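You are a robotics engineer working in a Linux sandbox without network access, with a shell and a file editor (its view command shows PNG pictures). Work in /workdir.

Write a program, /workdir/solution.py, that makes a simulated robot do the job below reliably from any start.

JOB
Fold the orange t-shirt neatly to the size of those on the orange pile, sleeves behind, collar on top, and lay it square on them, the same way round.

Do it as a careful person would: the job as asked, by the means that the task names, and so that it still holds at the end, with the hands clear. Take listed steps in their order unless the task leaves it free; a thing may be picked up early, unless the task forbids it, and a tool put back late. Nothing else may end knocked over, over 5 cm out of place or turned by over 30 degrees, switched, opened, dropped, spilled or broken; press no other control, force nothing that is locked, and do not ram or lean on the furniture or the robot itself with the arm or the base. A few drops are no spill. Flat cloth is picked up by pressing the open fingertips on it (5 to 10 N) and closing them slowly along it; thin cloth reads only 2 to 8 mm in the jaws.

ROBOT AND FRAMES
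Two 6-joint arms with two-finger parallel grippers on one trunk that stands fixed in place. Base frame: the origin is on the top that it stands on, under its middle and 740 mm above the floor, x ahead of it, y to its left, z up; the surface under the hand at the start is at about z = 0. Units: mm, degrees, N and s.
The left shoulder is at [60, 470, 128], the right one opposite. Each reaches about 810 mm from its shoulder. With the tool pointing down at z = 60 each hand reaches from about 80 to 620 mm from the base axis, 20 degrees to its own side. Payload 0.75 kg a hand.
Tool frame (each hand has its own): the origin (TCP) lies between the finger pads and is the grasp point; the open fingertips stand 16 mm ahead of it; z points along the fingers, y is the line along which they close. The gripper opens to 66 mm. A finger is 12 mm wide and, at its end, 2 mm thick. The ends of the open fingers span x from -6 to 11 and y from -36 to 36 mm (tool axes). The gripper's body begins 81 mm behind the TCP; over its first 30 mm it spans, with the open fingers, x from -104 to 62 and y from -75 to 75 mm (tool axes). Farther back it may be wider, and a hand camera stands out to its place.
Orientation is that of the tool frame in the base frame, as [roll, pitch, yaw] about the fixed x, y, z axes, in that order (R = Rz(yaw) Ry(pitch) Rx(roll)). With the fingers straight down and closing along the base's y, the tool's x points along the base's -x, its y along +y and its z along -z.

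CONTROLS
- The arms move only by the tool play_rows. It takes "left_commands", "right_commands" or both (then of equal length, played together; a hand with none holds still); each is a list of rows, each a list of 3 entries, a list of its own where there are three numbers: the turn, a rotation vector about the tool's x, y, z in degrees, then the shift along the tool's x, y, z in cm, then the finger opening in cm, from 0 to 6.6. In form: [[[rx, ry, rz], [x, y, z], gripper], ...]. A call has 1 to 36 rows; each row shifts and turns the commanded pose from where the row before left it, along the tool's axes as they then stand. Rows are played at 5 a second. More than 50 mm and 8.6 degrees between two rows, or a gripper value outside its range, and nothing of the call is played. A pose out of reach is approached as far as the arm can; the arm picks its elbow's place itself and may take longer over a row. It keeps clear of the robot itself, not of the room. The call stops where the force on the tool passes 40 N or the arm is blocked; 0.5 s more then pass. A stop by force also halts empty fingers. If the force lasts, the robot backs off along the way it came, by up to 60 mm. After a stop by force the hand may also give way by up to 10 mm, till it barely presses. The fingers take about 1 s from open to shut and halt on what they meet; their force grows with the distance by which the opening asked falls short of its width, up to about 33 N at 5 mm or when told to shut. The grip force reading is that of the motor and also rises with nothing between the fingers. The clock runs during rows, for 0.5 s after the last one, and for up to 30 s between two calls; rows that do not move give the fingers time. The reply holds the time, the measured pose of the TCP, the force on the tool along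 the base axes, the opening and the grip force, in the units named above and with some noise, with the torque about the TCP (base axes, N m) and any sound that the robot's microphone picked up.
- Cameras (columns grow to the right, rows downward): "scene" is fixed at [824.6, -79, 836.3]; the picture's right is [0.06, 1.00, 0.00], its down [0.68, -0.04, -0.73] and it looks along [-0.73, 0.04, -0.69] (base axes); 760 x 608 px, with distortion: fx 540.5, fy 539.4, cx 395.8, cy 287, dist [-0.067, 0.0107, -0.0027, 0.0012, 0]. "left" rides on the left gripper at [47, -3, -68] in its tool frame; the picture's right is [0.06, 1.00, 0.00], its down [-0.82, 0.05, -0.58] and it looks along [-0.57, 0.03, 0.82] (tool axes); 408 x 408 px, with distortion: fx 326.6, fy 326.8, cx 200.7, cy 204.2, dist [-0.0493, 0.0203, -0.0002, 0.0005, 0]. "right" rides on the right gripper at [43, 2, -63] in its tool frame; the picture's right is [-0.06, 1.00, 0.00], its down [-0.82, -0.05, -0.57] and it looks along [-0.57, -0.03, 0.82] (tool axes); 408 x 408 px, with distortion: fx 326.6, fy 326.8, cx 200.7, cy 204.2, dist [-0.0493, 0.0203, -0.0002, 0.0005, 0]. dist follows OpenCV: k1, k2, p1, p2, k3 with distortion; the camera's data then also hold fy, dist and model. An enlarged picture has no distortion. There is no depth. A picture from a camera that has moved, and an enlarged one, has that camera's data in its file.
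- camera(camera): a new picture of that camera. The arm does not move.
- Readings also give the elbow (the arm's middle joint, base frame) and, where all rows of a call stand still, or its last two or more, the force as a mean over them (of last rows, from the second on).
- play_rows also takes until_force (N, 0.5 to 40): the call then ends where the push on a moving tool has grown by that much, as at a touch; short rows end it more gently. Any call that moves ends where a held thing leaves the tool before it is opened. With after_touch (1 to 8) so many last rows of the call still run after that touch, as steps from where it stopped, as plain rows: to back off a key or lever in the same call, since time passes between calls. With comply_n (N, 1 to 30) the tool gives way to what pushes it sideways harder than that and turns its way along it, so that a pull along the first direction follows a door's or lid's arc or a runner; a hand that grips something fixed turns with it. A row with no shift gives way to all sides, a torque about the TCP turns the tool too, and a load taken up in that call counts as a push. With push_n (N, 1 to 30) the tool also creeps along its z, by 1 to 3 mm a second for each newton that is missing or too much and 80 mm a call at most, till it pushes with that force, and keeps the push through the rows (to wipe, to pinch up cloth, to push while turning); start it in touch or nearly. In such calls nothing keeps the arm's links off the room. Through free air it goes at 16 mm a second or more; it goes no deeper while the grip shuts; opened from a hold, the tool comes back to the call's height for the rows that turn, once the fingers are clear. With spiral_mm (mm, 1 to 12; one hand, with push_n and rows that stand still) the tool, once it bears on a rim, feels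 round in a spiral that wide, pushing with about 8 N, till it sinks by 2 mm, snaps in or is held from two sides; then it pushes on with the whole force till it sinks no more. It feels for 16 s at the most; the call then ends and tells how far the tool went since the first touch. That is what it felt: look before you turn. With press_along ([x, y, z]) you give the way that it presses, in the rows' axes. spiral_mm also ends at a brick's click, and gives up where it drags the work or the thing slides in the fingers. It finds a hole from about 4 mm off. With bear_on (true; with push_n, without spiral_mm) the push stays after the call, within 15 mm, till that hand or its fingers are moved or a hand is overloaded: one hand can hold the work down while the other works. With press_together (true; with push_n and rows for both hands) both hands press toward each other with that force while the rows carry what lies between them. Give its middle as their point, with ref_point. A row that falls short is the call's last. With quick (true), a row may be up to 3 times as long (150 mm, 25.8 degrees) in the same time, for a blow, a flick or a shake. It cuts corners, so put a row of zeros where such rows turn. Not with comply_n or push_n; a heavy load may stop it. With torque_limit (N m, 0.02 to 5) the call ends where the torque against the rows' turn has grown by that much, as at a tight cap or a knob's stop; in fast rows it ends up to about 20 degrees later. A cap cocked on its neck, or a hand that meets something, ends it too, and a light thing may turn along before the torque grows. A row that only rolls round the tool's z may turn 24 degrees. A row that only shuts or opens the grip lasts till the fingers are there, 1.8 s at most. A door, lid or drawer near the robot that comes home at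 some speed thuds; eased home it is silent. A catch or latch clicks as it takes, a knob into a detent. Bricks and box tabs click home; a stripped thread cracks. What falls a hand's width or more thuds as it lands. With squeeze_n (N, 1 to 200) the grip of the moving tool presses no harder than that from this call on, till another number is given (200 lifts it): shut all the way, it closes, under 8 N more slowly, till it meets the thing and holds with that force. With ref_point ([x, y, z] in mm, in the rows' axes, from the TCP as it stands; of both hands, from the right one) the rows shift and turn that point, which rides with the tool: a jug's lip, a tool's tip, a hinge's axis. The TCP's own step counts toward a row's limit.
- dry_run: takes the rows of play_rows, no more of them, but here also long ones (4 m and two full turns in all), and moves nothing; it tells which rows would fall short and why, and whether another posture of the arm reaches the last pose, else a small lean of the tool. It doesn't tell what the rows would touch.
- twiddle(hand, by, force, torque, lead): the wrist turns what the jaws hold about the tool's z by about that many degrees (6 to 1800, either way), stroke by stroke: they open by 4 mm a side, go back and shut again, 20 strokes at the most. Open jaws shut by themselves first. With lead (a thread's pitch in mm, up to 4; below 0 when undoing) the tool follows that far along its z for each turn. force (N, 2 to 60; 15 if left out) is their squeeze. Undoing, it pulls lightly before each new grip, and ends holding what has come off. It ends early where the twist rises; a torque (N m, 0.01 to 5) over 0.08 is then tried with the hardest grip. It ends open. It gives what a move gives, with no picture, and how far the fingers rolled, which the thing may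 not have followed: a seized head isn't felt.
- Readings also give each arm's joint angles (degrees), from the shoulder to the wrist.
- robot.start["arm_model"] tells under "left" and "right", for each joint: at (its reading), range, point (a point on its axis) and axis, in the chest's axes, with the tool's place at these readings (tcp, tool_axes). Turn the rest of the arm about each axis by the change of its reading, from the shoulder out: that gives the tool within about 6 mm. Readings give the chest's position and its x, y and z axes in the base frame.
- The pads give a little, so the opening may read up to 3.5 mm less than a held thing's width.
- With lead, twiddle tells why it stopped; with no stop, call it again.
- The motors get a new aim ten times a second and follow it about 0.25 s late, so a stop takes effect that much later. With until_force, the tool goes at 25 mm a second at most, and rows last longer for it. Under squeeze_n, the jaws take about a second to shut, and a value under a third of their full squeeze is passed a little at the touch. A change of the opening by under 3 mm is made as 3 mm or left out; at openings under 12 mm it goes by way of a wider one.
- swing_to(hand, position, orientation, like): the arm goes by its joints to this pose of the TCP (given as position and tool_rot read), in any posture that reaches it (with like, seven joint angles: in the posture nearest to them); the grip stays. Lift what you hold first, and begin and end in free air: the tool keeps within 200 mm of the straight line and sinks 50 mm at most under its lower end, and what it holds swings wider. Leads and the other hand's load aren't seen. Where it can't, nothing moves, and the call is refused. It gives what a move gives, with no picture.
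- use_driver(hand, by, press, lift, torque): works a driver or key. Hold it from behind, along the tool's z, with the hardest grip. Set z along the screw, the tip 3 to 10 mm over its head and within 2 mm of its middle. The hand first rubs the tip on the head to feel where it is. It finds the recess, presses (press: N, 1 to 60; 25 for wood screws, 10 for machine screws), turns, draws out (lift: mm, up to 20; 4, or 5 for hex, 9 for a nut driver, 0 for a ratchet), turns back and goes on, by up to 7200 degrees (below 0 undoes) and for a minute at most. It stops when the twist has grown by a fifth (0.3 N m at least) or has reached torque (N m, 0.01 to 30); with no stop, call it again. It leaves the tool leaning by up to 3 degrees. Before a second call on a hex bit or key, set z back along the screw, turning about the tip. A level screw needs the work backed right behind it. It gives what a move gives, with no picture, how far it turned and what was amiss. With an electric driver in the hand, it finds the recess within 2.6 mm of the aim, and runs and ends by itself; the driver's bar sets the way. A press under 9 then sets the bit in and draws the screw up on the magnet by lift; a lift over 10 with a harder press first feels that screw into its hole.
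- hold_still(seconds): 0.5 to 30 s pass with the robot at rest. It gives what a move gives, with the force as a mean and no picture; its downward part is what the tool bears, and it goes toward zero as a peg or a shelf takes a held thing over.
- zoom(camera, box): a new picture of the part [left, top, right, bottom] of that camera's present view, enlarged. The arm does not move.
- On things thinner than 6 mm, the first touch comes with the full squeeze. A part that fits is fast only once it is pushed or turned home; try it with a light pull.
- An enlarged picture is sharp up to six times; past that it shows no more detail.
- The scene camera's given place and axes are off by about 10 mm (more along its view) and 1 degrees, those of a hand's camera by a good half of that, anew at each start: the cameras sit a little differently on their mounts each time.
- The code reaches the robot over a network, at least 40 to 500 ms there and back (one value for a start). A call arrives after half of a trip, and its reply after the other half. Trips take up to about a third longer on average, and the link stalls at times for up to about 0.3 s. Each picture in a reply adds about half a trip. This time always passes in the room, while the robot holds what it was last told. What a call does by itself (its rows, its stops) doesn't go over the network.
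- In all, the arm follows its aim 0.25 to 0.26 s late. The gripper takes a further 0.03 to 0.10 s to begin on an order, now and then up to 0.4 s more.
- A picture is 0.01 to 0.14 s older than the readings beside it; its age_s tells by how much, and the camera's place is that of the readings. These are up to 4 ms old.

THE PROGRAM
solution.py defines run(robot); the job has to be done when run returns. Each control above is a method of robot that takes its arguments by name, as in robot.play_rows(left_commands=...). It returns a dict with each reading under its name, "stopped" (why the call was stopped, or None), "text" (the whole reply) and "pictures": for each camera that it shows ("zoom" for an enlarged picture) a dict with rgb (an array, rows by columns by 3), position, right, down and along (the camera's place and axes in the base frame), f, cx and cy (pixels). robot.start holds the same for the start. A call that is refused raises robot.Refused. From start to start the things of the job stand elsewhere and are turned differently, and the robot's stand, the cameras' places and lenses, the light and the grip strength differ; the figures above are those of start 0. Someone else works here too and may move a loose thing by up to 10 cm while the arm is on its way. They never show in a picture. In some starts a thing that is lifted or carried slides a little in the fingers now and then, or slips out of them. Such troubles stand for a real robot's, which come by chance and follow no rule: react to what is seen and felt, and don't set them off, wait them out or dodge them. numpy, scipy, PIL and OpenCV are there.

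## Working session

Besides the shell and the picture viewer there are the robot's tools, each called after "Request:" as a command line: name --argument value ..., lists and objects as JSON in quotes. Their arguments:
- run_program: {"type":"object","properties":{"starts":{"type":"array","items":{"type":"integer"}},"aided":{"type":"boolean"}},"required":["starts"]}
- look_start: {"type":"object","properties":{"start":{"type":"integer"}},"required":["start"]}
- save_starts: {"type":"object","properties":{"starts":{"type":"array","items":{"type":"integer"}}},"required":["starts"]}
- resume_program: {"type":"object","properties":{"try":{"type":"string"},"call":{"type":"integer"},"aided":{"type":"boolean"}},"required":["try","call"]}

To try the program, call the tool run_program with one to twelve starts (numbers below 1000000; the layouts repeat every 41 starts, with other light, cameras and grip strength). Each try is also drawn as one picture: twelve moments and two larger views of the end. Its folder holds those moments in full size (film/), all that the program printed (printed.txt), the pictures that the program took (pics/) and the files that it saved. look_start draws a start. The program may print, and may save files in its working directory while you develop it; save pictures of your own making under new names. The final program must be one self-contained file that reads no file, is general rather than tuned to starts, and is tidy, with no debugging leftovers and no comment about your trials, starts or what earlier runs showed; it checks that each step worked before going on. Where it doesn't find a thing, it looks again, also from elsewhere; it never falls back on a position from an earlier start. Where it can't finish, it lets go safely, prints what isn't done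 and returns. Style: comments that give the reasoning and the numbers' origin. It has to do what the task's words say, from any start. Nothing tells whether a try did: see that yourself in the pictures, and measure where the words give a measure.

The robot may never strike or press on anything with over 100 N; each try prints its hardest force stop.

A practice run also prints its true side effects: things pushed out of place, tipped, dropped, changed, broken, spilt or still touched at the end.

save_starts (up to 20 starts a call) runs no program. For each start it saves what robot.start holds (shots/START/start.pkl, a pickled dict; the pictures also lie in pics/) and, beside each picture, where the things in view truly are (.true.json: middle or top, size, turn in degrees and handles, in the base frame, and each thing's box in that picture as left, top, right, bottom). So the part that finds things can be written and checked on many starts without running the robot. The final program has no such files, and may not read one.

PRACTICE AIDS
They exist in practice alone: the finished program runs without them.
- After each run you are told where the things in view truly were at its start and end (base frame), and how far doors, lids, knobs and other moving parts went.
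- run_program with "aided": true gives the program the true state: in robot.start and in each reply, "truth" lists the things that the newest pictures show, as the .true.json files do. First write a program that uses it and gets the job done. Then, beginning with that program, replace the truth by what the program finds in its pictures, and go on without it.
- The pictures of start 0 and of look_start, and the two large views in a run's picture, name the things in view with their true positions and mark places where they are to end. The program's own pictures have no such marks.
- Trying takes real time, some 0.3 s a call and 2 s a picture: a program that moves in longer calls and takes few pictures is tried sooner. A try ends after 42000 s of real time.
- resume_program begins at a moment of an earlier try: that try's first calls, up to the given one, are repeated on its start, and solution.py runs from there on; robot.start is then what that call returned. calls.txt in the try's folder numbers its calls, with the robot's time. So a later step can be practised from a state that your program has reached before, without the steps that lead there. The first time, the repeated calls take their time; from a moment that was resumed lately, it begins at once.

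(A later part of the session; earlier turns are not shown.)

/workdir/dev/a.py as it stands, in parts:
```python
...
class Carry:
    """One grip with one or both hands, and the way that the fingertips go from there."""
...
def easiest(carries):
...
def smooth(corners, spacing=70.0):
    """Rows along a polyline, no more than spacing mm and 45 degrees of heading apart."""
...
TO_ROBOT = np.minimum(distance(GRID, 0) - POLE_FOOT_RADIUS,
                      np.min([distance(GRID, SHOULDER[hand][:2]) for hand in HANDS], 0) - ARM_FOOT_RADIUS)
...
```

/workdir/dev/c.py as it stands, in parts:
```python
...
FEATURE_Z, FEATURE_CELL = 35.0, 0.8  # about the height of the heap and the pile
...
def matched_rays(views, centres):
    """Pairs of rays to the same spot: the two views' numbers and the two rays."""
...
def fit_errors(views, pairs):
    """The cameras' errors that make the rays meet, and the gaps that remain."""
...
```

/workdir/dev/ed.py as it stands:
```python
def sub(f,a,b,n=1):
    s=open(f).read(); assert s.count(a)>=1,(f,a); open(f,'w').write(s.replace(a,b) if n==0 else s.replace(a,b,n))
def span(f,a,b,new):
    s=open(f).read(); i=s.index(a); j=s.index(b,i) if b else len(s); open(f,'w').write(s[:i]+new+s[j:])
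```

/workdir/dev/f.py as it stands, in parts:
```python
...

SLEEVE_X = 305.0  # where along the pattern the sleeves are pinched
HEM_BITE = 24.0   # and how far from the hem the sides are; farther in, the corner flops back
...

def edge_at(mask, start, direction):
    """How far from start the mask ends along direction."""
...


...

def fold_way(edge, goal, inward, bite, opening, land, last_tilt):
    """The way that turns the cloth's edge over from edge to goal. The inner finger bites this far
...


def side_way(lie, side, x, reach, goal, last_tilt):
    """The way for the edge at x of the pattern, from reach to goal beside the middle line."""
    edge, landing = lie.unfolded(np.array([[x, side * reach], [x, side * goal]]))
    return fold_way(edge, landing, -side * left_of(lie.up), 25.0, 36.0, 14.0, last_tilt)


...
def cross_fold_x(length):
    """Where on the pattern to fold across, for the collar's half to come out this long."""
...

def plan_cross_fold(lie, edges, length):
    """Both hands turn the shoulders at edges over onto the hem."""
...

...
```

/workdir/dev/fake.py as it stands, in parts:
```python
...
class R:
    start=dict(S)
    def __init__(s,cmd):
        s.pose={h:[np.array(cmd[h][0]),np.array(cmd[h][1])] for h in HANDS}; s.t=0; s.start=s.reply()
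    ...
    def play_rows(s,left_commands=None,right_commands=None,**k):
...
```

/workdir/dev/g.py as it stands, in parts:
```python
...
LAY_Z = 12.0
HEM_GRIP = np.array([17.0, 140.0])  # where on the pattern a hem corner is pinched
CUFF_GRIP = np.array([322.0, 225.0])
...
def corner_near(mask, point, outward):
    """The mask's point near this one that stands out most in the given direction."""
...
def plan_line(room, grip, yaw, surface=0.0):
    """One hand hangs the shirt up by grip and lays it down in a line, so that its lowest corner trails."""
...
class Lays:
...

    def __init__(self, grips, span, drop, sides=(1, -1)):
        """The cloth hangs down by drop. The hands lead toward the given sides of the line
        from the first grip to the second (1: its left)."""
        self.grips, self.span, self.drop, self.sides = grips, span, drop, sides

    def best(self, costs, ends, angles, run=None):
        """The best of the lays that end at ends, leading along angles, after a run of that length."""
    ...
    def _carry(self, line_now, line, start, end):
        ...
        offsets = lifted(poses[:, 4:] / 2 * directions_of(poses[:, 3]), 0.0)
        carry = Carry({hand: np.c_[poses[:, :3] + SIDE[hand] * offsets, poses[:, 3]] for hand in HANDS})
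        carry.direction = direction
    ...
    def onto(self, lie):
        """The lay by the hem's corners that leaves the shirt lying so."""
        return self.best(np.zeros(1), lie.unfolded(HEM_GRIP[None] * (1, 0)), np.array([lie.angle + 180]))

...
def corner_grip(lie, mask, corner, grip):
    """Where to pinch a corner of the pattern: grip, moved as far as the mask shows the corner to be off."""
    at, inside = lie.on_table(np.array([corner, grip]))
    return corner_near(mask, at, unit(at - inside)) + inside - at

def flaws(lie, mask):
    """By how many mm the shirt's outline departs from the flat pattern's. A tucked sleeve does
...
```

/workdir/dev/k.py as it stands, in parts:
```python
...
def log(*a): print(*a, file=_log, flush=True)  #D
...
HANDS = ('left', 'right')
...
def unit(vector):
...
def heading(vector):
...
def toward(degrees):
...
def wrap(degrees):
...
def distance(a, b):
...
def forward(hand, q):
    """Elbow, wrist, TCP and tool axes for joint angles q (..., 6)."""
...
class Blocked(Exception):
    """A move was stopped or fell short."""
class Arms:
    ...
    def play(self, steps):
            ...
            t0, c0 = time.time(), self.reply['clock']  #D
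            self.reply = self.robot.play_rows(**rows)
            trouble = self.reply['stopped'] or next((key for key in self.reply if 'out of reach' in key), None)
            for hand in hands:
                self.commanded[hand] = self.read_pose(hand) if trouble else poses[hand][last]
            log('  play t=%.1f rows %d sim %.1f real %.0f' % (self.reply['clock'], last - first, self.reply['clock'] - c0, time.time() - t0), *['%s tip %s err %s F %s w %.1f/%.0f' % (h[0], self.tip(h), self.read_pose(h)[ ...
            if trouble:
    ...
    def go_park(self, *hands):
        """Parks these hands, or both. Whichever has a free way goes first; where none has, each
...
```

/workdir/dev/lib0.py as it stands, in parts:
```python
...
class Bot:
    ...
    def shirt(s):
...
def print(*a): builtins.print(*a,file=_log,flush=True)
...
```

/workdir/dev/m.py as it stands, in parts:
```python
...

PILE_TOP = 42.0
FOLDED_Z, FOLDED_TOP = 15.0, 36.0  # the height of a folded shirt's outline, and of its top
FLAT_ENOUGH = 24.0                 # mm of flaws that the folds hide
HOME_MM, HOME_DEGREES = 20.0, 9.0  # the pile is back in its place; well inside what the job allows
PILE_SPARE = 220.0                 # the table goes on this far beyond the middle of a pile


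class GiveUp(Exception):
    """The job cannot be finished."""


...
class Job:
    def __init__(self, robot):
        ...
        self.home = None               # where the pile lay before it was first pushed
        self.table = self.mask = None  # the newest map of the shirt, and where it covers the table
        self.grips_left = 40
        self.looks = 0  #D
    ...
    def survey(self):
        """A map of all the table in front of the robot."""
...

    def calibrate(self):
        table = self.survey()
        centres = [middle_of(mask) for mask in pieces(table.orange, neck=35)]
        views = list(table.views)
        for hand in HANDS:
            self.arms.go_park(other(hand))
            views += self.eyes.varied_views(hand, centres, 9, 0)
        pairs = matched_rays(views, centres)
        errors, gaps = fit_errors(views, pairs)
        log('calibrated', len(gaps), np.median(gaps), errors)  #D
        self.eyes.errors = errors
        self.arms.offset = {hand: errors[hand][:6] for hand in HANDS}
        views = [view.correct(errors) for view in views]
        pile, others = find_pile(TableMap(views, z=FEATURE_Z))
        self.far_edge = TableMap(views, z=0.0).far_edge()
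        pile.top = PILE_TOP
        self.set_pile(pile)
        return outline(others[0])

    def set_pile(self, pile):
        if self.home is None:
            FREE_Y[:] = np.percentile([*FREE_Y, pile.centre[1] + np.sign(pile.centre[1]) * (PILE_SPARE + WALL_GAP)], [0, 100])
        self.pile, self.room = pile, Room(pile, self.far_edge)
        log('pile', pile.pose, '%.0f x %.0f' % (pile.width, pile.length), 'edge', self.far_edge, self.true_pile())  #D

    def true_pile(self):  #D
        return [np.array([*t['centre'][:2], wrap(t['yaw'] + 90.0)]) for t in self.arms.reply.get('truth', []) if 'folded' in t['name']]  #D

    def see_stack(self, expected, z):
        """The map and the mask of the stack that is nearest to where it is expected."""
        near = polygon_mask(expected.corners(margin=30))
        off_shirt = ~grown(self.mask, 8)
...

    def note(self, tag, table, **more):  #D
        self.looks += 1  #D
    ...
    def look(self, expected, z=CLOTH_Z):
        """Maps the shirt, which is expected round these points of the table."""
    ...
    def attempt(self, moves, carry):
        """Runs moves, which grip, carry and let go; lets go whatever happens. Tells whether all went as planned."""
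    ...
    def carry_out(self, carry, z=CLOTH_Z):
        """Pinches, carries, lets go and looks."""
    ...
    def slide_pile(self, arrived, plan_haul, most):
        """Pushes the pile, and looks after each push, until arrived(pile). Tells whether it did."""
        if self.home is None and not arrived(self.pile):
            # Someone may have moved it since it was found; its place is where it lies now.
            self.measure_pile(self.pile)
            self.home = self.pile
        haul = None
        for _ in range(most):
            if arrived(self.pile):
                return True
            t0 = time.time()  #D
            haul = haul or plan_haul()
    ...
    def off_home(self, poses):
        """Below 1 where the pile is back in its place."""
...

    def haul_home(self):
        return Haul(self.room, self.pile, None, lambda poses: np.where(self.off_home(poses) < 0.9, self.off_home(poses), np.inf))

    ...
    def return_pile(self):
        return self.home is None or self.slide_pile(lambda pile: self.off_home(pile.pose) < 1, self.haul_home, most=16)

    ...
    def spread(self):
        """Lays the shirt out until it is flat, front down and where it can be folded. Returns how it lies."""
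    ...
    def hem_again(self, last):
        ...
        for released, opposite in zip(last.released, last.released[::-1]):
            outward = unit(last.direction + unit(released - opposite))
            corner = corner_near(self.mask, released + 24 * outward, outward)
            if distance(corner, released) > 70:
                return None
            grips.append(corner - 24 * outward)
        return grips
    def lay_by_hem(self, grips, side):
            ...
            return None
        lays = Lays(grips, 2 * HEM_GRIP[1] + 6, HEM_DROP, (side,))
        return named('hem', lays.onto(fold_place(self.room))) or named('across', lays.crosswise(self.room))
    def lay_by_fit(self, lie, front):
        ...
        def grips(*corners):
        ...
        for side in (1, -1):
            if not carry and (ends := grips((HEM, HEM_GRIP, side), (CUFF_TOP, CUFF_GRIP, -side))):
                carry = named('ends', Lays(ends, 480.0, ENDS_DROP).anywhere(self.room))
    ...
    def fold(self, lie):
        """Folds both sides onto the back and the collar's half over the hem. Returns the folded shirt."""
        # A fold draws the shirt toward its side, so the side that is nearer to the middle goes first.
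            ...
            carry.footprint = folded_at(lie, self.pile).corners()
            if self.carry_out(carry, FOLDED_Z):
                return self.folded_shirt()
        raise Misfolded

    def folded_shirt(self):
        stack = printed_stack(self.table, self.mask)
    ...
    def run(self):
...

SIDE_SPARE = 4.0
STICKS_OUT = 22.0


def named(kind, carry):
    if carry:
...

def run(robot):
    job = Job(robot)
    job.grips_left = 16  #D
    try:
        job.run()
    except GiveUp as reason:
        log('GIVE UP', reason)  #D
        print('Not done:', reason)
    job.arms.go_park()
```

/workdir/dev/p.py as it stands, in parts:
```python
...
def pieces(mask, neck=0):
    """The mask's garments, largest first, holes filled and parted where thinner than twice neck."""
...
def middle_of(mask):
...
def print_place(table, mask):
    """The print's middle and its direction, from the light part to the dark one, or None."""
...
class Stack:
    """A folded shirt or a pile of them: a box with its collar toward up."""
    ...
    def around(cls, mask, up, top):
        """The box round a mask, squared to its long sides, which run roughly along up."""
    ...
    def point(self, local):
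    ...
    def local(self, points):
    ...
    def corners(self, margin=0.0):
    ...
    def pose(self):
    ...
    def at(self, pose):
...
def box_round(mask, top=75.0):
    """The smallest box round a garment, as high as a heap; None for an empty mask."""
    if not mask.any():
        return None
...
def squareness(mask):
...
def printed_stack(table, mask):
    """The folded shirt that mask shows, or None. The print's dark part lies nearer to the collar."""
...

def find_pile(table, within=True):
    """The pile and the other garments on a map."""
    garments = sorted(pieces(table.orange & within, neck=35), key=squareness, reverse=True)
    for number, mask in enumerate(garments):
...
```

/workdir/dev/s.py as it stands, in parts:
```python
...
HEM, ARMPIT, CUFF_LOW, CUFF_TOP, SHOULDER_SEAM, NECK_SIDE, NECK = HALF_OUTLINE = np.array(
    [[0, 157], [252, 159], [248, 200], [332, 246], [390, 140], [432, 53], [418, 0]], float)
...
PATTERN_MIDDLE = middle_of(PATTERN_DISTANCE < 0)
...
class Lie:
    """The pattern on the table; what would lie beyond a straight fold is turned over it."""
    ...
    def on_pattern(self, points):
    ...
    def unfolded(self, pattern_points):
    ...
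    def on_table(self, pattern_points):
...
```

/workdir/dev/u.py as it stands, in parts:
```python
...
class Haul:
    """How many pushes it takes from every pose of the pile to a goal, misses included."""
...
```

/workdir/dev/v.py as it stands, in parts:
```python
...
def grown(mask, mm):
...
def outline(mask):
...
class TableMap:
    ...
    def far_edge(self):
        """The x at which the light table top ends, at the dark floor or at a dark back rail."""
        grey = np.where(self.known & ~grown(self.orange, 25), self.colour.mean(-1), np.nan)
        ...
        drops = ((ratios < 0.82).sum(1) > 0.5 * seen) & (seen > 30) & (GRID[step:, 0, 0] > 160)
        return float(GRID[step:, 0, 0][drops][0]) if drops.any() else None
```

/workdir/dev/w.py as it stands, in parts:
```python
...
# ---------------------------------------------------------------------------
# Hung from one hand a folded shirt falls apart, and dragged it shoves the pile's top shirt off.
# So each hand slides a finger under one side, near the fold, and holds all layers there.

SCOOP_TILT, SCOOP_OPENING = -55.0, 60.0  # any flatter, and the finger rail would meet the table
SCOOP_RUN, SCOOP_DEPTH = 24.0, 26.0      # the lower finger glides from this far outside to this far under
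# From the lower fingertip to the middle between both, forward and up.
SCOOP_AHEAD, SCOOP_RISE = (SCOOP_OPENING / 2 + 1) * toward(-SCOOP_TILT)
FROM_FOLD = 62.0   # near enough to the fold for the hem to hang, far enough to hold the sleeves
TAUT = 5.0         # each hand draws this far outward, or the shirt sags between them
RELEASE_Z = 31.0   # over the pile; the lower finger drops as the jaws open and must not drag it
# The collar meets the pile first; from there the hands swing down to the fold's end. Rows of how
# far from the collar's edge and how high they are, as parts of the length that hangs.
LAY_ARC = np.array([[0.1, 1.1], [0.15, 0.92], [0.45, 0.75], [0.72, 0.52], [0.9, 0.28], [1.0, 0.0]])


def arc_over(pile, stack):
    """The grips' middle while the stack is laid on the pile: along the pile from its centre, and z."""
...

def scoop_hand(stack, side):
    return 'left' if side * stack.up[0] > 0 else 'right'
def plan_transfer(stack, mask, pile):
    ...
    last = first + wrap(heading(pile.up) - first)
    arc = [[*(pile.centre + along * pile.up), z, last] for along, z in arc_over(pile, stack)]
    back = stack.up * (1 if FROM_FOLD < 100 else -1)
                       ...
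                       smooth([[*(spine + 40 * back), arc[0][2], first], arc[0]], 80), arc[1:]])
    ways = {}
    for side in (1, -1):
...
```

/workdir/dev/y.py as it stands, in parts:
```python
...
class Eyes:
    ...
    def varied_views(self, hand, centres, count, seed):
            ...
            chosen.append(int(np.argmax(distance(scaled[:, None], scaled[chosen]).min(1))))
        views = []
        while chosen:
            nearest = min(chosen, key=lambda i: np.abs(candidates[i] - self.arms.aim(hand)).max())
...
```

```bash
cd /workdir/dev; mkdir -p old/v033; cp k.py v.py c.py y.py p.py s.py a.py g.py f.py u.py w.py m.py old/v033/; python - <<'E'
from ed import *
# --- folds
span('f.py','SLEEVE_X = 305.0','def edge_at','''SLEEVE_X = 318.0  # where along the pattern the sleeves are pinched
HEM_BITE = 24.0   # and how far from the hem the sides are; farther in, the corner flops back
# The side folds taper toward the hem. That gives the flaps there enough cloth to stay down,
# and makes up for the width that the cross fold squeezes out of them.
HEM_TAPER = 8.0
SIDE_LOOP, CROSS_LOOP = 33.0, 14.0  # cloth that the round of a fold and the pinched ridge take up
SHOULDER_Y = 68.0                   # the cross fold's grips hold both the shoulder and the sleeve's flap
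COLLAR_EXTRA = 6.0                  # the collar's tips stand out beyond the shoulders
FOLD_X = 305.0                      # any nearer, and the hands could not lay the collar down beside the pole
# The arcs of the folds: part of the way, height as a part of the flap's length, part of the last tilt.
# A side goes over high, so that it hangs and does not shove the shirt.
SIDE_ARC = ((0, 0.3, 0), (0.2, 0.7, 0), (0.5, 0.87, 0.3), (0.8, 0.62, 0.7), (1.04, 0.2, 1), (1, 0, 1))
# The collar's half is let down hanging straight. If it leaned over, the sleeves would swing open under it.
CROSS_ARC = ((0.25, 0.5, 0), (0.5, 0.8, 0.2), (0.65, 0.58, 0.3), (0.8, 0.3, 0.5), (0.93, 0.12, 1), (1.03, 0.08, 1), (1, 0, 1))
CROSS_LOW = ((0.2, 0.28, 0.2), (0.5, 0.33, 0.6), (0.65, 0.28, 0.8), (0.8, 0.18, 1), (0.93, 0.1, 1), (1.03, 0.08, 1), (1, 0, 1))  #D


def fold_place(room):
    """Where both hands reach all of the flat shirt: straight ahead, hem near, the collar on the table."""
    return Lie(np.clip(room.far_edge - NECK_SIDE[0] - 6, 85, 130) + PATTERN_MIDDLE[0], 0.0, 0.0)


''')
span('f.py','def fold_way','def side_way','''def fold_way(edge, goal, inward, bite, opening, arc, land, last_tilt):
    """The way that turns the cloth's edge over from edge to goal. The inner finger bites this far
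    in from the edge and the outer one stands on the table, so little cloth is gathered.
    The fingers end at the height land, pointing back at the fold, as the cloth runs."""
    start, end = edge + bite * inward, goal - bite * inward
    free = distance(start, end) / 2 + 5
    rows = [[*(start - opening / 2 * inward), 0, 0]]
    rows += [[*(start + part * (end - start)), land + height * free, swing * last_tilt] for part, height, swing in arc]
    return np.array([[x, y, z, heading(inward) - 90, 0, tilt] for x, y, z, tilt in rows])


''')
sub('f.py','25.0, 36.0, 14.0, last_tilt)','25.0, 36.0, SIDE_ARC, 14.0, last_tilt)')
span('f.py','def plan_cross_fold',None,'''def tow_for(lie, length):
    """By how much the strip has to be drawn away from the robot before it is folded across."""
    return max(FOLD_X - lie.unfolded(np.array([cross_fold_x(length), 0.0]))[0], 0) * lie.up


def plan_cross_fold(lie, edges, length):
    """Both hands turn the shoulders at edges over onto the hem."""
    fold, tow = cross_fold_x(length), tow_for(lie, length)
    ways = []
    for edge, opposite in zip(edges, edges[::-1]):
        x, y = lie.on_pattern(edge)
        goal = lie.unfolded(np.array([2 * fold + CROSS_LOOP - x, y]))
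        way = fold_way(edge + tow, goal + tow, -lie.up, 38.0, 44.0, CROSS_ARC, 22.0, -40.0)[[0, *range(len(CROSS_ARC) + 1)]]
        # The pinch itself draws the cloth on by some 14 mm, which the tow need not.
        way[0, :2] -= tow
        way[1, :3] += [*(-14 * lie.up), 20]
        # The hands are wider than the grips are apart, so their fingers lean toward each other.
        way[:, 4] = np.sign(toward(way[0, 3]) @ (opposite - edge))
        ways.append(way)
    for lean in (30, 40, 50):
        leaning = [way * [1, 1, 1, 1, lean, 1] for way in ways]
        if carry := easiest(Carry(dict(zip(hands, leaning)), pace=30.0) for hands in (HANDS, HANDS[::-1])):
            return carry
    return None


def folded_at(lie, pile):
    """Where the folded shirt will lie."""
    middle = lie.unfolded(np.array([cross_fold_x(pile.length) - pile.length / 2, 0.0])) + tow_for(lie, pile.length)
    return Stack(middle, -lie.up, pile.width, pile.length, FOLDED_TOP)
''')
# --- transfer
span('w.py','# Hung from one hand','def scoop_hand','''# Hung from one hand a folded shirt falls apart, and dragged it shoves the pile's top shirt off.
# So each hand slides a finger under one side, near the collar, and holds all layers there.

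SCOOP_TILT, SCOOP_OPENING = -55.0, 60.0  # any flatter, and the finger rail would meet the table
SCOOP_RUN, SCOOP_DEPTH = 24.0, 36.0      # the lower finger glides from this far outside to this far under
# From the lower fingertip to the middle between both, forward and up.
SCOOP_AHEAD, SCOOP_RISE = (SCOOP_OPENING / 2 + 1) * toward(-SCOOP_TILT)
FROM_FOLD = 148.0  # the hem's half still reaches between the fingers
TAUT = 5.0         # each hand draws this far outward, or the shirt sags between them
RELEASE_Z = 31.0   # over the pile; the lower finger drops as the jaws open and must not drag it
# The fold meets the pile first; from there the hands swing down toward the collar's end. Rows of
# how far from the fold's end and how high they are, as parts of the length that hangs.
LAY_ARC = np.array([[0.1, 1.1], [0.15, 0.92], [0.45, 0.75], [0.72, 0.52], [0.9, 0.28], [1.0, 0.0]])


''')
span('w.py','    arc = [[*(pile','    ways = {}','''    fold_end = pile.centre - (stack.length + pile.length) / 4 * pile.up
    arc = [[*(fold_end + along * pile.up), pile.top + max(high + 12, RELEASE_Z), last] for along, high in FROM_FOLD * LAY_ARC]
    poses = np.vstack([[*spine, 70, first], [*(spine - 20 * stack.up), 140, first],
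                       smooth([[*(spine - 40 * stack.up), arc[0][2], first], arc[0]], 80), arc[1:]])
''')
E
cat > t14.py <<'E'
import os
os.environ['MODS']='k.py v.py c.py y.py p.py s.py a.py g.py f.py u.py w.py m.py'
exec(open('/workdir/dev/d.py').read())
from multiprocessing import Pool
pile=Stack(np.array([300.,300]),toward(170),180,224,42)
def one(a):
    global FOLD_X
    hx,fx,y,ang=a; FOLD_X=fx
    lie=Lie(*((hx,y)+PATTERN_MIDDLE[0]*toward(ang)),ang); out=[]; t=time.time()
    c=plan_cross_fold(lie,[lie.unfolded(np.array([425.,s*68])) for s in (1,-1)],224)
    if not c: return '%s X --'%(a,)
    for h in HANDS:
        ax=forward(h,c.paths[h])[3]; out.append('z%s y%s'%((100*ax[-1][:,2]).round().astype(int),(100*ax[-1][:,1]).round().astype(int)))
    return '%s X%.2f %s'%(a,c.strain,' '.join(out))
print('\n'.join(Pool(2).map(one,[(hx,fx,y,a) for hx,fx in ((75,285),(100,295),(100,305),(120,315),(120,325)) for y,a in ((0,0),(20,0),(0,6),(15,-6))])))
E
OMP_NUM_THREADS=1 python t14.py
```

```text
(75, 285, 0, 0) X0.17 z[ 42 -64 -64] y[84  0 54] z[ 42  64 -64] y[-84   0 -54]
(75, 285, 20, 0) X0.21 z[ 53 -57 -63] y[77  0 64] z[ 41  77 -49] y[-77   0 -64]
(75, 285, 0, 6) X0.19 z[ 53 -66 -54] y[76  8 64] z[ 42  69 -59] y[-76  -8 -64]
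(75, 285, 15, -6) X0.22 z[ 46 -63 -63] y[76 -8 64] z[ 43  73 -54] y[-83   9 -54]
(100, 295, 0, 0) X0.17 z[ 42 -64 -64] y[84  0 54] z[ 42  64 -64] y[-84   0 -54]
(100, 295, 20, 0) X0.21 z[ 53 -57 -63] y[77  0 64] z[ 41  77 -49] y[-77   0 -64]
(100, 295, 0, 6) X0.19 z[ 53 -66 -54] y[76  8 64] z[ 42  69 -59] y[-76  -8 -64]
(100, 295, 15, -6) X0.21 z[ 46 -63 -63] y[76 -8 64] z[ 43  73 -54] y[-83   9 -54]
(100, 305, 0, 0) X0.16 z[ 49 -64 -59] y[77  0 64] z[ 49  64 -59] y[-77   0 -64]
(100, 305, 20, 0) X0.18 z[ 53 -57 -63] y[77  0 64] z[ 39  71 -59] y[-84   0 -54]
(100, 305, 0, 6) X0.41 z[ 53 -66 -54] y[76  8 64] z[ 58  61 -54] y[-79  27 -54]
(100, 305, 15, -6) X0.19 z[ 50 -56 -66] y[76 -8 64] z[ 49  72 -49] y[-76   8 -64]
(120, 315, 0, 0) X0.16 z[ 49 -64 -59] y[77  0 64] z[ 49  64 -59] y[-77   0 -64]
(120, 315, 20, 0) X0.16 z[ 56 -50 -66] y[77  0 64] z[ 45  71 -54] y[-77   0 -64]
(120, 315, 0, 6) X0.16 z[ 48 -60 -64] y[83  9 54] z[ 46  63 -63] y[-76  -8 -64]
(120, 315, 15, -6) X0.50 z[ 50 -56 -66] y[76 -8 64] z[ 57  55 -61] y[-81  49 -33]
(120, 325, 0, 0) X0.13 z[ 53 -57 -63] y[77  0 64] z[ 53  57 -63] y[-77   0 -64]
(120, 325, 20, 0) X0.14 z[ 56 -50 -66] y[77  0 64] z[ 42  64 -64] y[-84   0 -54]
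(120, 325, 0, 6) X0.14 z[ 56 -59 -59] y[76  8 64] z[ 50  56 -66] y[-76  -8 -64]
(120, 325, 15, -6) X0.17 z[ 50 -56 -66] y[76 -8 64] z[ 46  66 -59] y[-83   9 -54]
```

```bash
cd /workdir/dev; python - <<'E'
from ed import *
span('f.py','    for lean in (30, 40, 50):','def folded_at','''    # A lean that had to change on the way would twist the shoulder.
    for give, skews, leans in ((9.0, (0,), (30, 38, 46)), (16.0, (0,), (38, 46, 54)), (30.0, (0, 20, -20), (38, 46))):
        for lean, hands in product(leans, (HANDS, HANDS[::-1])):
            carry = Carry({hand: way * [1, 1, 1, 1, lean, 1] for hand, way in zip(hands, ways)}, 44.0, 30.0, skews, give=give)
            if carry.possible:
                return carry
    return None


''')
sub('t14.py',"    return '%s X%.2f %s'%(a,c.strain,' '.join(out))","    return '%s X%.2f lean %d %s %.1fs'%(a,c.strain,abs(c.ways['left'][0,4]),' '.join(out),time.time()-t)")
E
OMP_NUM_THREADS=1 python t14.py
cat > t17.py <<'E'
import os
os.environ['MODS']='k.py v.py c.py y.py p.py s.py a.py g.py f.py u.py w.py m.py'
exec(open('/workdir/dev/d.py').read())
from multiprocessing import Pool
def one(a):
    fx,x=a
    st=Stack(np.array([fx-114.,0]),toward(180),186,228,36); m=polygon_mask(st.corners()); out=[]
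    for y in (0,40,80,120,160):
        out.append(''.join('#' if plan_transfer(st,m,Stack(np.array([x,y*1.]),toward(180+d),180,224,42)) else '.' for d in (-30,-20,-10,0,10,20)))
    return '%s %s'%(a,' '.join(out))
print('\n'.join(Pool(2).map(one,[(fx,x) for fx in (300,315) for x in (425,440,455,470,485,500,515)])))
E
OMP_NUM_THREADS=1 python t17.py
```

```text
(75, 285, 0, 0) X0.15 lean 38 z[ 45 -71 -54] y[77  0 64] z[ 45  71 -54] y[-77   0 -64] 0.0s
(75, 285, 20, 0) X0.16 lean 38 z[ 51 -62 -60] y[77  0 64] z[ 41  77 -49] y[-77   0 -64] 0.0s
(75, 285, 0, 6) X0.13 lean 38 z[ 53 -66 -54] y[76  8 64] z[ 44  67 -60] y[-76  -8 -64] 0.0s
(75, 285, 15, -6) X0.17 lean 38 z[ 44 -67 -60] y[76 -8 64] z[ 43  73 -54] y[-83   9 -54] 0.0s
(100, 295, 0, 0) X0.15 lean 38 z[ 45 -71 -54] y[77  0 64] z[ 45  71 -54] y[-77   0 -64] 0.0s
(100, 295, 20, 0) X0.16 lean 38 z[ 51 -62 -60] y[77  0 64] z[ 41  77 -49] y[-77   0 -64] 0.0s
(100, 295, 0, 6) X0.14 lean 38 z[ 53 -66 -54] y[76  8 64] z[ 44  67 -60] y[-76  -8 -64] 0.0s
(100, 295, 15, -6) X0.17 lean 38 z[ 44 -67 -60] y[76 -8 64] z[ 43  73 -54] y[-83   9 -54] 0.0s
(100, 305, 0, 0) X0.12 lean 38 z[ 49 -64 -59] y[77  0 64] z[ 49  64 -59] y[-77   0 -64] 0.0s
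(100, 305, 20, 0) X0.16 lean 38 z[ 51 -62 -60] y[77  0 64] z[ 41  77 -49] y[-77   0 -64] 0.0s
(100, 305, 0, 6) X0.14 lean 38 z[ 53 -66 -54] y[76  8 64] z[ 44  67 -60] y[-76  -8 -64] 0.0s
(100, 305, 15, -6) X0.16 lean 38 z[ 44 -67 -60] y[76 -8 64] z[ 49  72 -49] y[-76   8 -64] 0.0s
(120, 315, 0, 0) X0.12 lean 38 z[ 51 -62 -60] y[77  0 64] z[ 51  62 -60] y[-77   0 -64] 0.0s
(120, 315, 20, 0) X0.14 lean 38 z[ 51 -62 -60] y[77  0 64] z[ 45  71 -54] y[-77   0 -64] 0.0s
(120, 315, 0, 6) X0.14 lean 38 z[ 53 -66 -54] y[76  8 64] z[ 44  67 -60] y[-76  -8 -64] 0.0s
(120, 315, 15, -6) X --
(120, 325, 0, 0) X0.12 lean 38 z[ 51 -62 -60] y[77  0 64] z[ 51  62 -60] y[-77   0 -64] 0.0s
(120, 325, 20, 0) X0.14 lean 38 z[ 51 -62 -60] y[77  0 64] z[ 45  71 -54] y[-77   0 -64] 0.0s
(120, 325, 0, 6) X0.34 lean 38 z[ 56 -59 -59] y[76  8 64] z[ 61  58 -54] y[-74  19 -64] 0.1s
(120, 325, 15, -6) X0.35 lean 38 z[ 64 -47 -60] y[74 19 64] z[ 49  72 -49] y[-76   8 -64] 0.1s
(300, 425) .##### .####. #####. ####.. ###...
(300, 440) .##### .####. ####.. ####.. ###...
(300, 455) ..###. ..###. .###.. .##... ###...
(300, 470) ..###. ..##.. ..##.. .##... ##....
(300, 485) ..##.. ..##.. ..#... .##... .#....
(300, 500) ...#.. ..##.. ..#... ...... .#....
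(300, 515) ...#.. ...... ..#... ...... ......
(315, 425) .##### .####. #####. ####.. ###...
(315, 440) .##### .####. ####.. ####.. ###...
(315, 455) ..###. ..###. .###.. .##... ###...
(315, 470) ..###. ..##.. ..##.. .##... ##....
(315, 485) ..##.. ..##.. ..#... .##... .#....
(315, 500) ...#.. ..##.. ..#... ...... .#....
(315, 515) ...#.. ...... ..#... ...... ......
```

```bash
cd /workdir/dev; grep -n "FOLD_X\|CROSS_ARC\|CROSS_LOW" f.py; sed -n 20,62p w.py
```

```text
15:FOLD_X = 305.0                      # any nearer, and the hands could not lay the collar down beside the pole
20:CROSS_ARC = ((0.25, 0.5, 0), (0.5, 0.8, 0.2), (0.65, 0.58, 0.3), (0.8, 0.3, 0.5), (0.93, 0.12, 1), (1.03, 0.08, 1), (1, 0, 1))
21:CROSS_LOW = ((0.2, 0.28, 0.2), (0.5, 0.33, 0.6), (0.65, 0.28, 0.8), (0.8, 0.18, 1), (0.93, 0.1, 1), (1.03, 0.08, 1), (1, 0, 1))  #D
103:    return max(FOLD_X - lie.unfolded(np.array([cross_fold_x(length), 0.0]))[0], 0) * lie.up
113:        way = fold_way(edge + tow, goal + tow, -lie.up, 38.0, 44.0, CROSS_ARC, 22.0, -40.0)[[0, *range(len(CROSS_ARC) + 1)]]

def scoop_hand(stack, side):
    return 'left' if side * stack.up[0] > 0 else 'right'


def plan_transfer(stack, mask, pile):
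    """The Carry that takes the folded shirt from the table onto the pile, or None."""
    spine = stack.point(np.array([FROM_FOLD - stack.length / 2, 0.0]))
    first = heading(stack.up)
    last = first + wrap(heading(pile.up) - first)
    fold_end = pile.centre - (stack.length + pile.length) / 4 * pile.up
    arc = [[*(fold_end + along * pile.up), pile.top + max(high + 12, RELEASE_Z), last] for along, high in FROM_FOLD * LAY_ARC]
    poses = np.vstack([[*spine, 70, first], [*(spine - 20 * stack.up), 140, first],
                       smooth([[*(spine - 40 * stack.up), arc[0][2], first], arc[0]], 80), arc[1:]])
    ways = {}
    for side in (1, -1):
        out = side * left_of(stack.up)
        reach = edge_at(mask, spine, out) - SCOOP_AHEAD
        rows = [[*(spine + (reach + step) * out), SCOOP_RISE, first] for step in (SCOOP_RUN, -SCOOP_DEPTH)]
        rows += [[*((x, y) + side * (reach - SCOOP_DEPTH + TAUT * (z > 70)) * toward(angle + 90)), z, angle]
                 for x, y, z, angle in poses]
        ways[scoop_hand(stack, side)] = np.c_[np.array(rows) + [0, 0, 0, 90 * side - 90],
                                              np.tile([0, SCOOP_TILT], (len(rows), 1))]
    return easiest([Carry(ways, SCOOP_OPENING, 22.0, (0,), give=20.0, boxes=[(pile, slice(5))])])


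def transfer_costs(stack, pile, poses):
    """For many poses of the pile: below 1 where both hands reach it, even if a push should miss by
    a few centimetres, else inf. That is just behind the fold, since the hands need the room at the sides."""
    gap = -stack.local(poses[:, :2])[:, 0] - (stack.length + pile.length) / 2
    # Off the middle, the far arm reaches best when the collar points outward a little.
    askew = wrap(poses[:, 2] - 180 + 0.11 * poses[:, 1])
    costs = np.max(np.abs([(gap - 42) / 28, poses[:, 1] / 110, askew / 14]), 0)
    return np.where(costs < 1, costs, np.inf)


def scoop(arms, carry):
    hover(arms, carry)
    felt = feel_table(arms, carry.postures(1))
    # A tilted finger jams if it presses while it slides, so it keeps 2 mm above the table.
    steps = [[{hand: shifted(hand, path[1], part * (carry.ways[hand][1] - carry.ways[hand][0])[:3])
               for hand, path in carry.paths.items()}] for part in np.linspace(0, 1, 6)]
    shut(arms, glide(arms, steps, {hand: height + 2 for hand, height in felt.items()}, 8))
```

```bash
cd /workdir/dev; grep -h "^calibrated" ../runs/031_*/log.txt ../runs/020_*/log.txt | cut -c1-40 | sort -k2 -n | awk '{printf "%s/%.2f ", $2,$3}'; echo; grep -h "  folded" ../runs/031_*/log.txt; grep -h "^pile" ../runs/031_*/log.txt | awk '{print $0}' | grep -o "[0-9]* x [0-9]* edge [0-9.]*" | uniq | tr '\n' ';'; cat layouts.py | cut -c1-1500
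```

```text
3489/0.69 3715/0.78 3802/0.66 3897/0.79 3962/0.53 3986/0.43 4237/0.63 4286/0.64 4292/0.71 4366/0.58 4460/0.48 4519/0.48 4560/0.50 4674/0.45 4956/0.67 5087/0.51 5212/0.43 5250/0.59 5252/0.61 5458/0.43 5977/0.46 6270/0.49 6386/0.43 6759/0.46 
  folded 173 x 233 sticks 21 square 0.83 [152.1   0.1 179.6] print [-16.6  12.1]
  folded 185 x 219 sticks 13 square 0.87 [ 174.7   -6.9 -173.7] print [-21.9   0.5]
  folded 186 x 238 sticks 8 square 0.88 [ 169.     3.  -179.9] print [-18.7  -4.1]
  folded 208 x 222 sticks 14 square 0.85 [ 173.7  -25.7 -178.8] print [-33.   -6.6]
  folded 178 x 231 sticks 20 square 0.84 [ 155.7   -8.5 -175.3] print [-16.4   7.5]
181 x 224 edge 634.0;176 x 219 edge 634.0;176 x 222 edge 594.0;176 x 219 edge 590.0;180 x 228 edge 640.0;176 x 225 edge 640.0;179 x 219 edge 590.0;180 x 222 edge 590.0;182 x 220 edge 586.0;177 x 224 edge 586.0;176 x 224 edge 544.0;179 x 224 edge 638.0;179 x 221 edge 638.0;179 x 220 edge 638.0;177 x 221 edge 638.0;179 x 225 edge 540.0;178 x 220 edge 540.0;179 x 223 edge 490.0;178 x 222 edge 584.0;178 x 218 edge 584.0;PILES={0:(106,-209,-59),1:(314,391,84),2:(310,346,61),3:(304,364,63),4:(396,338,90),5:(225,249,93),6:(161,-274,-107),7:(172,-184,-78),8:(309,410,102),9:(421,399,97),11:(316,475,63),12:(191,-237,-120),13:(408,428,95),14:(243,215,87),16:(375,286,85),17:(305,309,116),18:(330,406,88),19:(148,-205,-62),20:(329,546,77),21:(373,440,87),22:(264,105,78),23:(247,206,63),25:(146,-199,-92),27:(215,-248,-78),29:(415,465,92),30:(246,280,118),32:(322,357,68),33:(180,-186,-78),34:(179,-252,-110),35:(207,-169,-59),36:(422,390,94),37:(332,338,87),38:(177,-272,-119),39:(222,-189,-73)}
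EDGES={0:634,1:597,2:585,3:602,4:582,5:560,6:640,7:622,8:492,9:578,11:590,12:640,13:574,14:466,16:590,17:590,18:594,19:674,20:562,21:590,22:430,23:450,25:690,27:650,29:590,30:438,32:610,33:675,34:660,35:632,36:604,37:590,38:626,39:616}
def room_of(s):
    x,y,a=PILES[s]; FREE_Y[:]=[-620,620]
    return Room(Stack(np.array([x,y],float),toward(a+90.),186.,226.,42.),EDGES[s])
PILES.update({10:(347,398,114),15:(364,445,90),24:(33,215,119),26:(230,-66,-63),28:(291,338,118),31:(319,436,119)})
EDGES.update({10:540,15:584,24:292,26:632,28:596,31:542,14:478,16:540,20:542,23:538,29:594,5:540,22:440})
PILES=dict(sorted(PILES.items()))
```

```bash
cd /workdir/dev; python - <<'E'
from ed import *
sub('f.py','FOLD_X = 305.0 ','FOLD_X = 296.0 ')
sub('f.py','- 6, 85, 130)','- 6, 85, 122)')
sub('f.py','SIDE_LOOP, CROSS_LOOP','SIDE_SPARE = -1.0  # the side folds lie this far beyond the pile\'s half width\nSTICKS_OUT = 22.0  # a smaller flap does not stay down when it is turned over\nSIDE_LOOP, CROSS_LOOP')
# --- spreading
span('g.py','HEM_GRIP = np','PRINT =','''# Where on the pattern the corners are pinched. For the last lay the jaws take only the hem's very
# edge, since a deeper bite leaves a ridge along it.
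HEM_GRIP, HEM_OPENING = np.array([8.0, 140.0]), 36.0
CORNER_GRIP, CUFF_GRIP = np.array([17.0, 140.0]), np.array([322.0, 225.0])
''')
sub('g.py','sides=(1, -1)):','sides=(1, -1), opening=44.0):')
sub('g.py','self.grips, self.span, self.drop, self.sides = grips, span, drop, sides','self.grips, self.span, self.drop, self.sides, self.opening = grips, span, drop, sides, opening')
sub('g.py','poses[:, 3]] for hand in HANDS})','poses[:, 3]] for hand in HANDS}, self.opening)')
sub('g.py','''        return self.best(np.zeros(1), lie.unfolded(HEM_GRIP[None] * (1, 0)), np.array([lie.angle + 180]))''',
'''        held = np.array([[HEM_GRIP[0] + self.opening / 2, 0.0]])
        return self.best(np.zeros(1), lie.unfolded(held), np.array([lie.angle + 180]))''')
span('g.py','    at, inside = lie.on_table','def flaws','''    at, inside, pinched = lie.on_table(np.array([corner, corner + 20 * unit(PATTERN_MIDDLE - corner), grip]))
    return corner_near(mask, at, unit(at - inside)) + pinched - at


''')
sub('m.py','''            outward = unit(last.direction + unit(released - opposite))
            corner = corner_near(self.mask, released + 24 * outward, outward)
            if distance(corner, released) > 70:
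                return None
            grips.append(corner - 24 * outward)''','''            aside = unit(released - opposite)
            outward = unit(last.direction + aside)
            corner = corner_near(self.mask, released + 24 * outward, outward)
            if distance(corner, released) > 70:
                return None
            grips.append(corner - HEM_GRIP[0] * last.direction - (HEM - HEM_GRIP)[1] * aside)''')
sub('m.py','HEM_DROP, (side,))','HEM_DROP, (side,), HEM_OPENING)')
sub('m.py','grips((HEM, HEM_GRIP, side), (CUFF_TOP','grips((HEM, CORNER_GRIP, side), (CUFF_TOP')
sub('m.py','''SIDE_SPARE = 4.0
STICKS_OUT = 22.0


''','')
# --- refusals
sub('k.py','''            self.reply = self.robot.play_rows(**rows)
''','''            try:
                self.reply = self.robot.play_rows(**rows)
            except self.robot.Refused as refusal:
                raise Blocked(str(refusal)) from refusal
''')
sub('fake.py','    start=dict(S)\n','    start=dict(S); Refused=KeyError\n')
# --- neatness
sub('p.py','''def find_pile(''','''def sticking_out(stack, mask):
    return (np.abs(stack.local(outline(mask))) - (stack.length / 2, stack.width / 2)).max()


def find_pile(''')
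sub('p.py','def find_pile(table, within=True):','def find_pile(table):')
sub('p.py','pieces(table.orange & within, neck=35)','pieces(table.orange, neck=35)')

span('m.py','PILE_TOP = 42.0','class GiveUp','''PILE_TOP = 42.0
FOLDED_Z, FOLDED_TOP = 15.0, 36.0  # the height of a folded shirt's outline, and of its top
FLAT_ENOUGH = 24.0                 # mm of flaws that the folds hide
SIZE_MM, STRAY_MM = 22.0, 14.0     # the job allows 25 mm for size and edges and 15 for what sticks out
HOME_MM, HOME_DEGREES = 20.0, 9.0  # the pile is back in its place; well inside what the job allows
PILE_SPARE = 220.0                 # the table goes on this far beyond the middle of a pile
ROUNDS, GRIPS = 6, 70              # how often the folding is begun, and cloth is gripped, at the most


''')
sub('m.py','self.grips_left = 40','self.grips_left = GRIPS')
span('m.py','    def calibrate(self):','    def set_pile','''    def calibrate(self):
        """Finds the joints' and cameras' errors from many views of the cloth, then the pile and the
        table's edge. Returns the shirt's outline."""
        views = []
        for seed in range(4):
            table = self.survey()
            centres = [middle_of(mask) for mask in pieces(table.orange, neck=35)]
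            views = list(table.views)
            for hand in HANDS if centres else ():
                self.arms.go_park(other(hand))
                views += self.eyes.varied_views(hand, centres, 9 + 2 * seed, 7 * seed)
            pairs = matched_rays(views, centres)
            if not pairs:
                continue
            errors, gaps = fit_errors(views, pairs)
            log('calibrated', len(gaps), np.median(gaps), errors)  #D
            # A good fit has thousands of pairs of rays, which meet within a millimetre.
            if len(gaps) < 600 or np.median(gaps) > 1.5:
                continue
            self.eyes.errors = errors
            self.arms.offset = {hand: errors[hand][:6] for hand in HANDS}
            views = [view.correct(errors) for view in views]
            pile, others = find_pile(TableMap(views, z=FEATURE_Z))
            if pile and others:
                self.far_edge = TableMap(views, z=0.0).far_edge()
                pile.top = PILE_TOP
                self.set_pile(pile)
                return outline(others[0])
        raise GiveUp('the pile and the loose shirt were not both found')

''')
sub('m.py','        views = []\n        for seed','        for seed')
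sub('v.py','''        """The x at which the light table top ends, at the dark floor or at a dark back rail."""''','''        """The x at which the light table top ends, at the dark floor or at a dark back rail;
        where neither shows, it goes on as far as the arms reach."""''')
sub('v.py','if drops.any() else None','if drops.any() else 700.0')
span('m.py','    def see_stack','    def note(','''    def see_stack(self, expected, shirt=None):
        """The map and the mask of the stack that is nearest to where it is expected, at the height
        of its upper edges. shirt: a mask to leave out."""
        near = polygon_mask(expected.corners(margin=30))
        off_shirt = np.ones_like(near) if shirt is None else ~grown(shirt, 8)
        self.arms.go_park()
        table = TableMap(z=expected.top - 10)
        for region, squarest in ((near, 0.7), (self.room.to_edge > 0, 0.7), (near, 0.0)):
            self.eyes.fill(table, lambda seen: (region | grown(seen.orange & off_shirt, 20)) & (TO_ROBOT > 20), 4)
            found = [mask for mask in pieces(table.orange & off_shirt, neck=35) if squareness(mask) > squarest]
            if found:
                self.note('pile', table, centre=expected.centre)  #D
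                mask = min(found, key=lambda mask: distance(middle_of(mask), expected.centre))
                shown = print_place(table, mask)
                return Stack.around(mask, shown[1] if shown else expected.up, expected.top), mask
        raise GiveUp('the pile is not to be seen')

    def measure_pile(self, expected):
        """Finds the pile anew, from straight above."""
        seen, _ = self.see_stack(expected, self.mask)
        log('  seen', seen.pose, '%.0f x %.0f' % (seen.width, seen.length), 'expected', expected.pose)  #D
        self.set_pile(seen if self.home is None else expected.at(seen.pose))

''')
sub('m.py','''        """The map and the mask of the stack that is nearest to where it is expected, at the height
        of its upper edges. shirt: a mask to leave out."""''','''        """The stack that is nearest to where it is expected, and its mask. shirt: a mask to leave out."""''')
sub('m.py','self.table = self.mask = None  # the newest map of the shirt, and where it covers the table','self.table = self.mask = None  # the newest map of the shirt, and where it covers the table, if it does')
sub('m.py',"""        if self.home is None and not arrived(self.pile):
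            # Someone may have moved it since it was found; its place is where it lies now.
            self.measure_pile(self.pile)
            self.home = self.pile
        haul = None
        for _ in range(most):
            if arrived(self.pile):
                return True
""","""        if self.home is None and not arrived(self.pile):
            # Someone may have moved it since it was found; its place is where it lies now.
            self.measure_pile(self.pile)
        haul = None
        for _ in range(most):
            if arrived(self.pile):
                return True
            self.home = self.home or self.pile
""")
span('m.py','    def folded_shirt(self):','def named(','''    def folded_shirt(self, lenience):
        """The folded shirt on the table, if it is neat: of the pile's size, the print in its middle."""
        stack = printed_stack(self.table, self.mask)
        if stack is None:
            raise Misfolded
        off_middle = stack.local(print_place(self.table, self.mask)[0])[1]
        flaw = max(np.abs([stack.width - self.pile.width, stack.length - self.pile.length, off_middle]).max() / SIZE_MM,
                   sticking_out(stack, self.mask) / STRAY_MM)
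        log('  folded %.0f x %.0f sticks %.0f square %.2f flaw %.2f' % (stack.width, stack.length, sticking_out(stack, self.mask), squareness(self.mask), flaw), stack.pose, 'print', stack.local(print_place(self.table, self.mask)[0]))  #D
        if flaw > lenience:
            raise Misfolded
        stack.top = FOLDED_TOP
        return stack

    # --- Onto the pile

    def put_on_pile(self, stack, lenience):
        def planned(pile):
            return plan_transfer(stack, self.mask, pile)

        self.measure_pile(self.pile)
        # Farther to the side the far arm is stretched and lays the shirt down less exactly.
        self.slide_pile(lambda pile: abs(pile.centre[1]) < 130 and planned(pile), partial(self.haul_to, stack), most=14)
        carry = planned(self.pile)
        if carry is None:
            raise GiveUp('the pile cannot be brought within reach of both hands')
        self.tag = 'transfer'  #D
        done = self.attempt(transfer, carry)
        higher = self.pile.at(self.pile.pose)
        higher.top += FOLDED_TOP
        laid, mask = self.see_stack(higher)
        edges = np.abs(self.pile.local(laid.centre)) + np.abs([laid.length - higher.length, laid.width - higher.width]) / 2
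        flaw = max(edges.max() / SIZE_MM, sticking_out(laid, mask) / (STRAY_MM + 5), abs(wrap(laid.pose[2] - higher.pose[2])) / 8)
        log('  LAID flaw %.2f %.0f x %.0f sticks %.0f' % (flaw, laid.width, laid.length, sticking_out(laid, mask)), self.pile.local(laid.centre), '%.1f' % wrap(laid.pose[2] - higher.pose[2]))  #D
        if not done or flaw > lenience:
            self.take_back(mask, stack)
            raise Misfolded
        self.mask = None
        self.set_pile(higher.at(laid.pose))

    def take_back(self, on_pile, stack):
        """After a transfer that failed: finds the shirt, and lifts it off the pile if it lies there."""
        self.home = self.home or self.pile
        with suppress(GiveUp):
            return self.look(np.vstack([stack.corners(), outline(on_pile)]))
        for side in (1, -1):
            shoulder = self.pile.point(np.array([self.pile.length / 2 - 45, side * 50.0]))
            if carry := plan_line(self.room, shoulder, heading(self.pile.up) + 90, self.pile.top + 8):
                self.tag = 'off'  #D
                self.attempt(pinch_and_carry, carry)
                self.look(carry.footprint)
                return self.measure_pile(self.pile)
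        raise GiveUp('the shirt lies badly on the pile')

    def fold_onto_pile(self):
        self.look(self.calibrate())
        # In the last round a nearly neat shirt on the pile is better than none.
        for lenience in [1.0] * (ROUNDS - 1) + [1.5]:
            with suppress(Misfolded):
                self.fold(self.spread())
                self.put_on_pile(self.folded_shirt(lenience), lenience)
                if lenience > 1:
                    print('The shirt is on the pile, but may not be quite neat.')
                return
            log('MISFOLDED')  #D
        raise GiveUp('the shirt would not fold neatly')


''')
sub('m.py','''            if self.carry_out(carry, FOLDED_Z):
                return self.folded_shirt()''','''            if self.carry_out(carry, FOLDED_Z):
                return''')
sub('m.py','"""Folds both sides onto the back and the collar\'s half over the hem. Returns the folded shirt."""','"""Folds both sides onto the back and the collar\'s half over the hem."""')
sub('m.py','''        return self.home is None or self.slide_pile(lambda pile: self.off_home(pile.pose) < 1, self.haul_home, most=16)''',
'''        if self.home is None:
            return
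        self.slide_pile(lambda pile: self.off_home(pile.pose) < 1, self.haul_home, most=18)
        log('  HOME', '%.2f' % self.off_home(self.pile.pose), self.home.pose, self.pile.pose)  #D
        if self.off_home(self.pile.pose) > 2:
            raise GiveUp('the pile is not back in its place')''')
sub('m.py','''    def haul_home(self):
        return Haul(self.room, self.pile, None, lambda''','''    def haul_home(self, shirt=None):
        return Haul(self.room, self.pile, shirt, lambda''')
sub('m.py','self.haul_home, most=18)','lambda: self.haul_home(box_round(self.mask)), most=18)')
sub('p.py','''    """The smallest box round a garment, as high as a heap; None for an empty mask."""
    if not mask.any():''','''    """The smallest box round a garment, as high as a heap; None if there is no mask."""
    if mask is None:''')
span('m.py','def run(robot):',None,'''def run(robot):
    job = Job(robot)
    job.grips_left = 24  #D
    global CROSS_ARC  #D
    if int(__import__('os').getcwd().split('start')[-1]) in (4, 7, 13, 16, 19, 21): CROSS_ARC = CROSS_LOW  #D
    for step in (job.fold_onto_pile, job.return_pile):
        try:
            step()
        except GiveUp as reason:
            log('GIVE UP', reason)  #D
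            print('Not done:', reason)
    job.arms.go_park()
''')
E
sed -n '/def slide_pile/,/def spread/p' m.py; grep -n "def transfer" -A18 w.py | tail -22
```

```text
    def slide_pile(self, arrived, plan_haul, most):
        """Pushes the pile, and looks after each push, until arrived(pile). Tells whether it did."""
        if self.home is None and not arrived(self.pile):
            # Someone may have moved it since it was found; its place is where it lies now.
            self.measure_pile(self.pile)
        haul = None
        for _ in range(most):
            if arrived(self.pile):
                return True
            self.home = self.home or self.pile
            t0 = time.time()  #D
            haul = haul or plan_haul()
            carry = haul.next_push(self.pile)
            log('PUSH', carry and list(carry.paths), '%.1f s' % (time.time() - t0))  #D
            if carry is None:
                return False
            try:
                push(self.arms, carry)
            except Blocked as trouble:
                log('BLOCKED', trouble)  #D
                let_go(self.arms, list(carry.paths), FULLY_OPEN)
            self.measure_pile(self.pile.at(carry.leads_to))
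        return arrived(self.pile)

    def off_home(self, poses):
        """Below 1 where the pile is back in its place."""
        return np.maximum(distance(poses[..., :2], self.home.centre) / HOME_MM,
                          np.abs(wrap(poses[..., 2] - self.home.pose[2])) / HOME_DEGREES)

    def haul_home(self, shirt=None):
        return Haul(self.room, self.pile, shirt, lambda poses: np.where(self.off_home(poses) < 0.9, self.off_home(poses), np.inf))

    def haul_to(self, stack):
        """To where the folded shirt can be laid on the pile, with the way home in mind."""
        home = self.haul_home()
        return Haul(self.room, self.pile, stack, lambda poses: transfer_costs(stack, self.pile, poses) + home.remaining(poses) / 2)

    def make_room(self):
        """Slides the pile off the place where the shirt is to lie flat."""
        place = fold_place(self.room)
        to_shirt = signed_distance(hull_of(place.unfolded(PATTERN)))

        def gaps(poses):
            return map_value(to_shirt, placed(self.pile.rim(), poses[..., :2], directions_of(poses[..., 2]))).min(-1)

        def haul_aside():
            onward = self.haul_to(folded_at(place, self.pile))
            return Haul(self.room, self.pile, box_round(self.mask), lambda poses: np.where(
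                gaps(poses) > 24, onward.remaining(poses) + np.maximum(60 - gaps(poses), 0) / 40, np.inf))

        self.slide_pile(lambda pile: gaps(pile.pose) > 14, haul_aside, most=8)

    def return_pile(self):
        if self.home is None:
            return
        self.slide_pile(lambda pile: self.off_home(pile.pose) < 1, lambda: self.haul_home(box_round(self.mask)), most=18)
        log('  HOME', '%.2f' % self.off_home(self.pile.pose), self.home.pose, self.pile.pose)  #D
        if self.off_home(self.pile.pose) > 2:
            raise GiveUp('the pile is not back in its place')

    # --- Spreading

    def spread(self):
61-               for hand, path in carry.paths.items()}] for part in np.linspace(0, 1, 6)]
62-    shut(arms, glide(arms, steps, {hand: height + 2 for hand, height in felt.items()}, 8))
63-    return felt
64-
--
66:def transfer(arms, carry):
67-    felt = scoop(arms, carry)
68-    log('  scooped', {h: (arms.tip(h), arms.width(h)) for h in HANDS})  #D
69-    peek(arms)  #D
70-    follow(arms, carry, 3, 5); peek(arms)  #D
71-    follow(arms, carry, 5, 6); peek(arms)  #D
72-    follow(arms, carry, 6, len(carry) - 5)
73-    peek(arms)  #D
74-    glide(arms, [[carry.postures(number) for number in numbers] for numbers in ((-5,), (-4, -3), (-2,), (-1,))], felt, carry.pace)
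75-    if min(arms.width(hand) for hand in HANDS) < EMPTY:
76-        raise Blocked('the cloth slipped out')
77-    peek(arms)  #D
78-    let_go(arms, HANDS, 30.0, {hand: np.r_[55 * toward(way[-1, 3] + 90), 16] for hand, way in carry.ways.items()})
79-
80-
81-def peek(arms):  #D
82-    if globals().get('PEEK'): [arms.robot.camera(camera=c) for c in ('scene', 'left')]  #D
```

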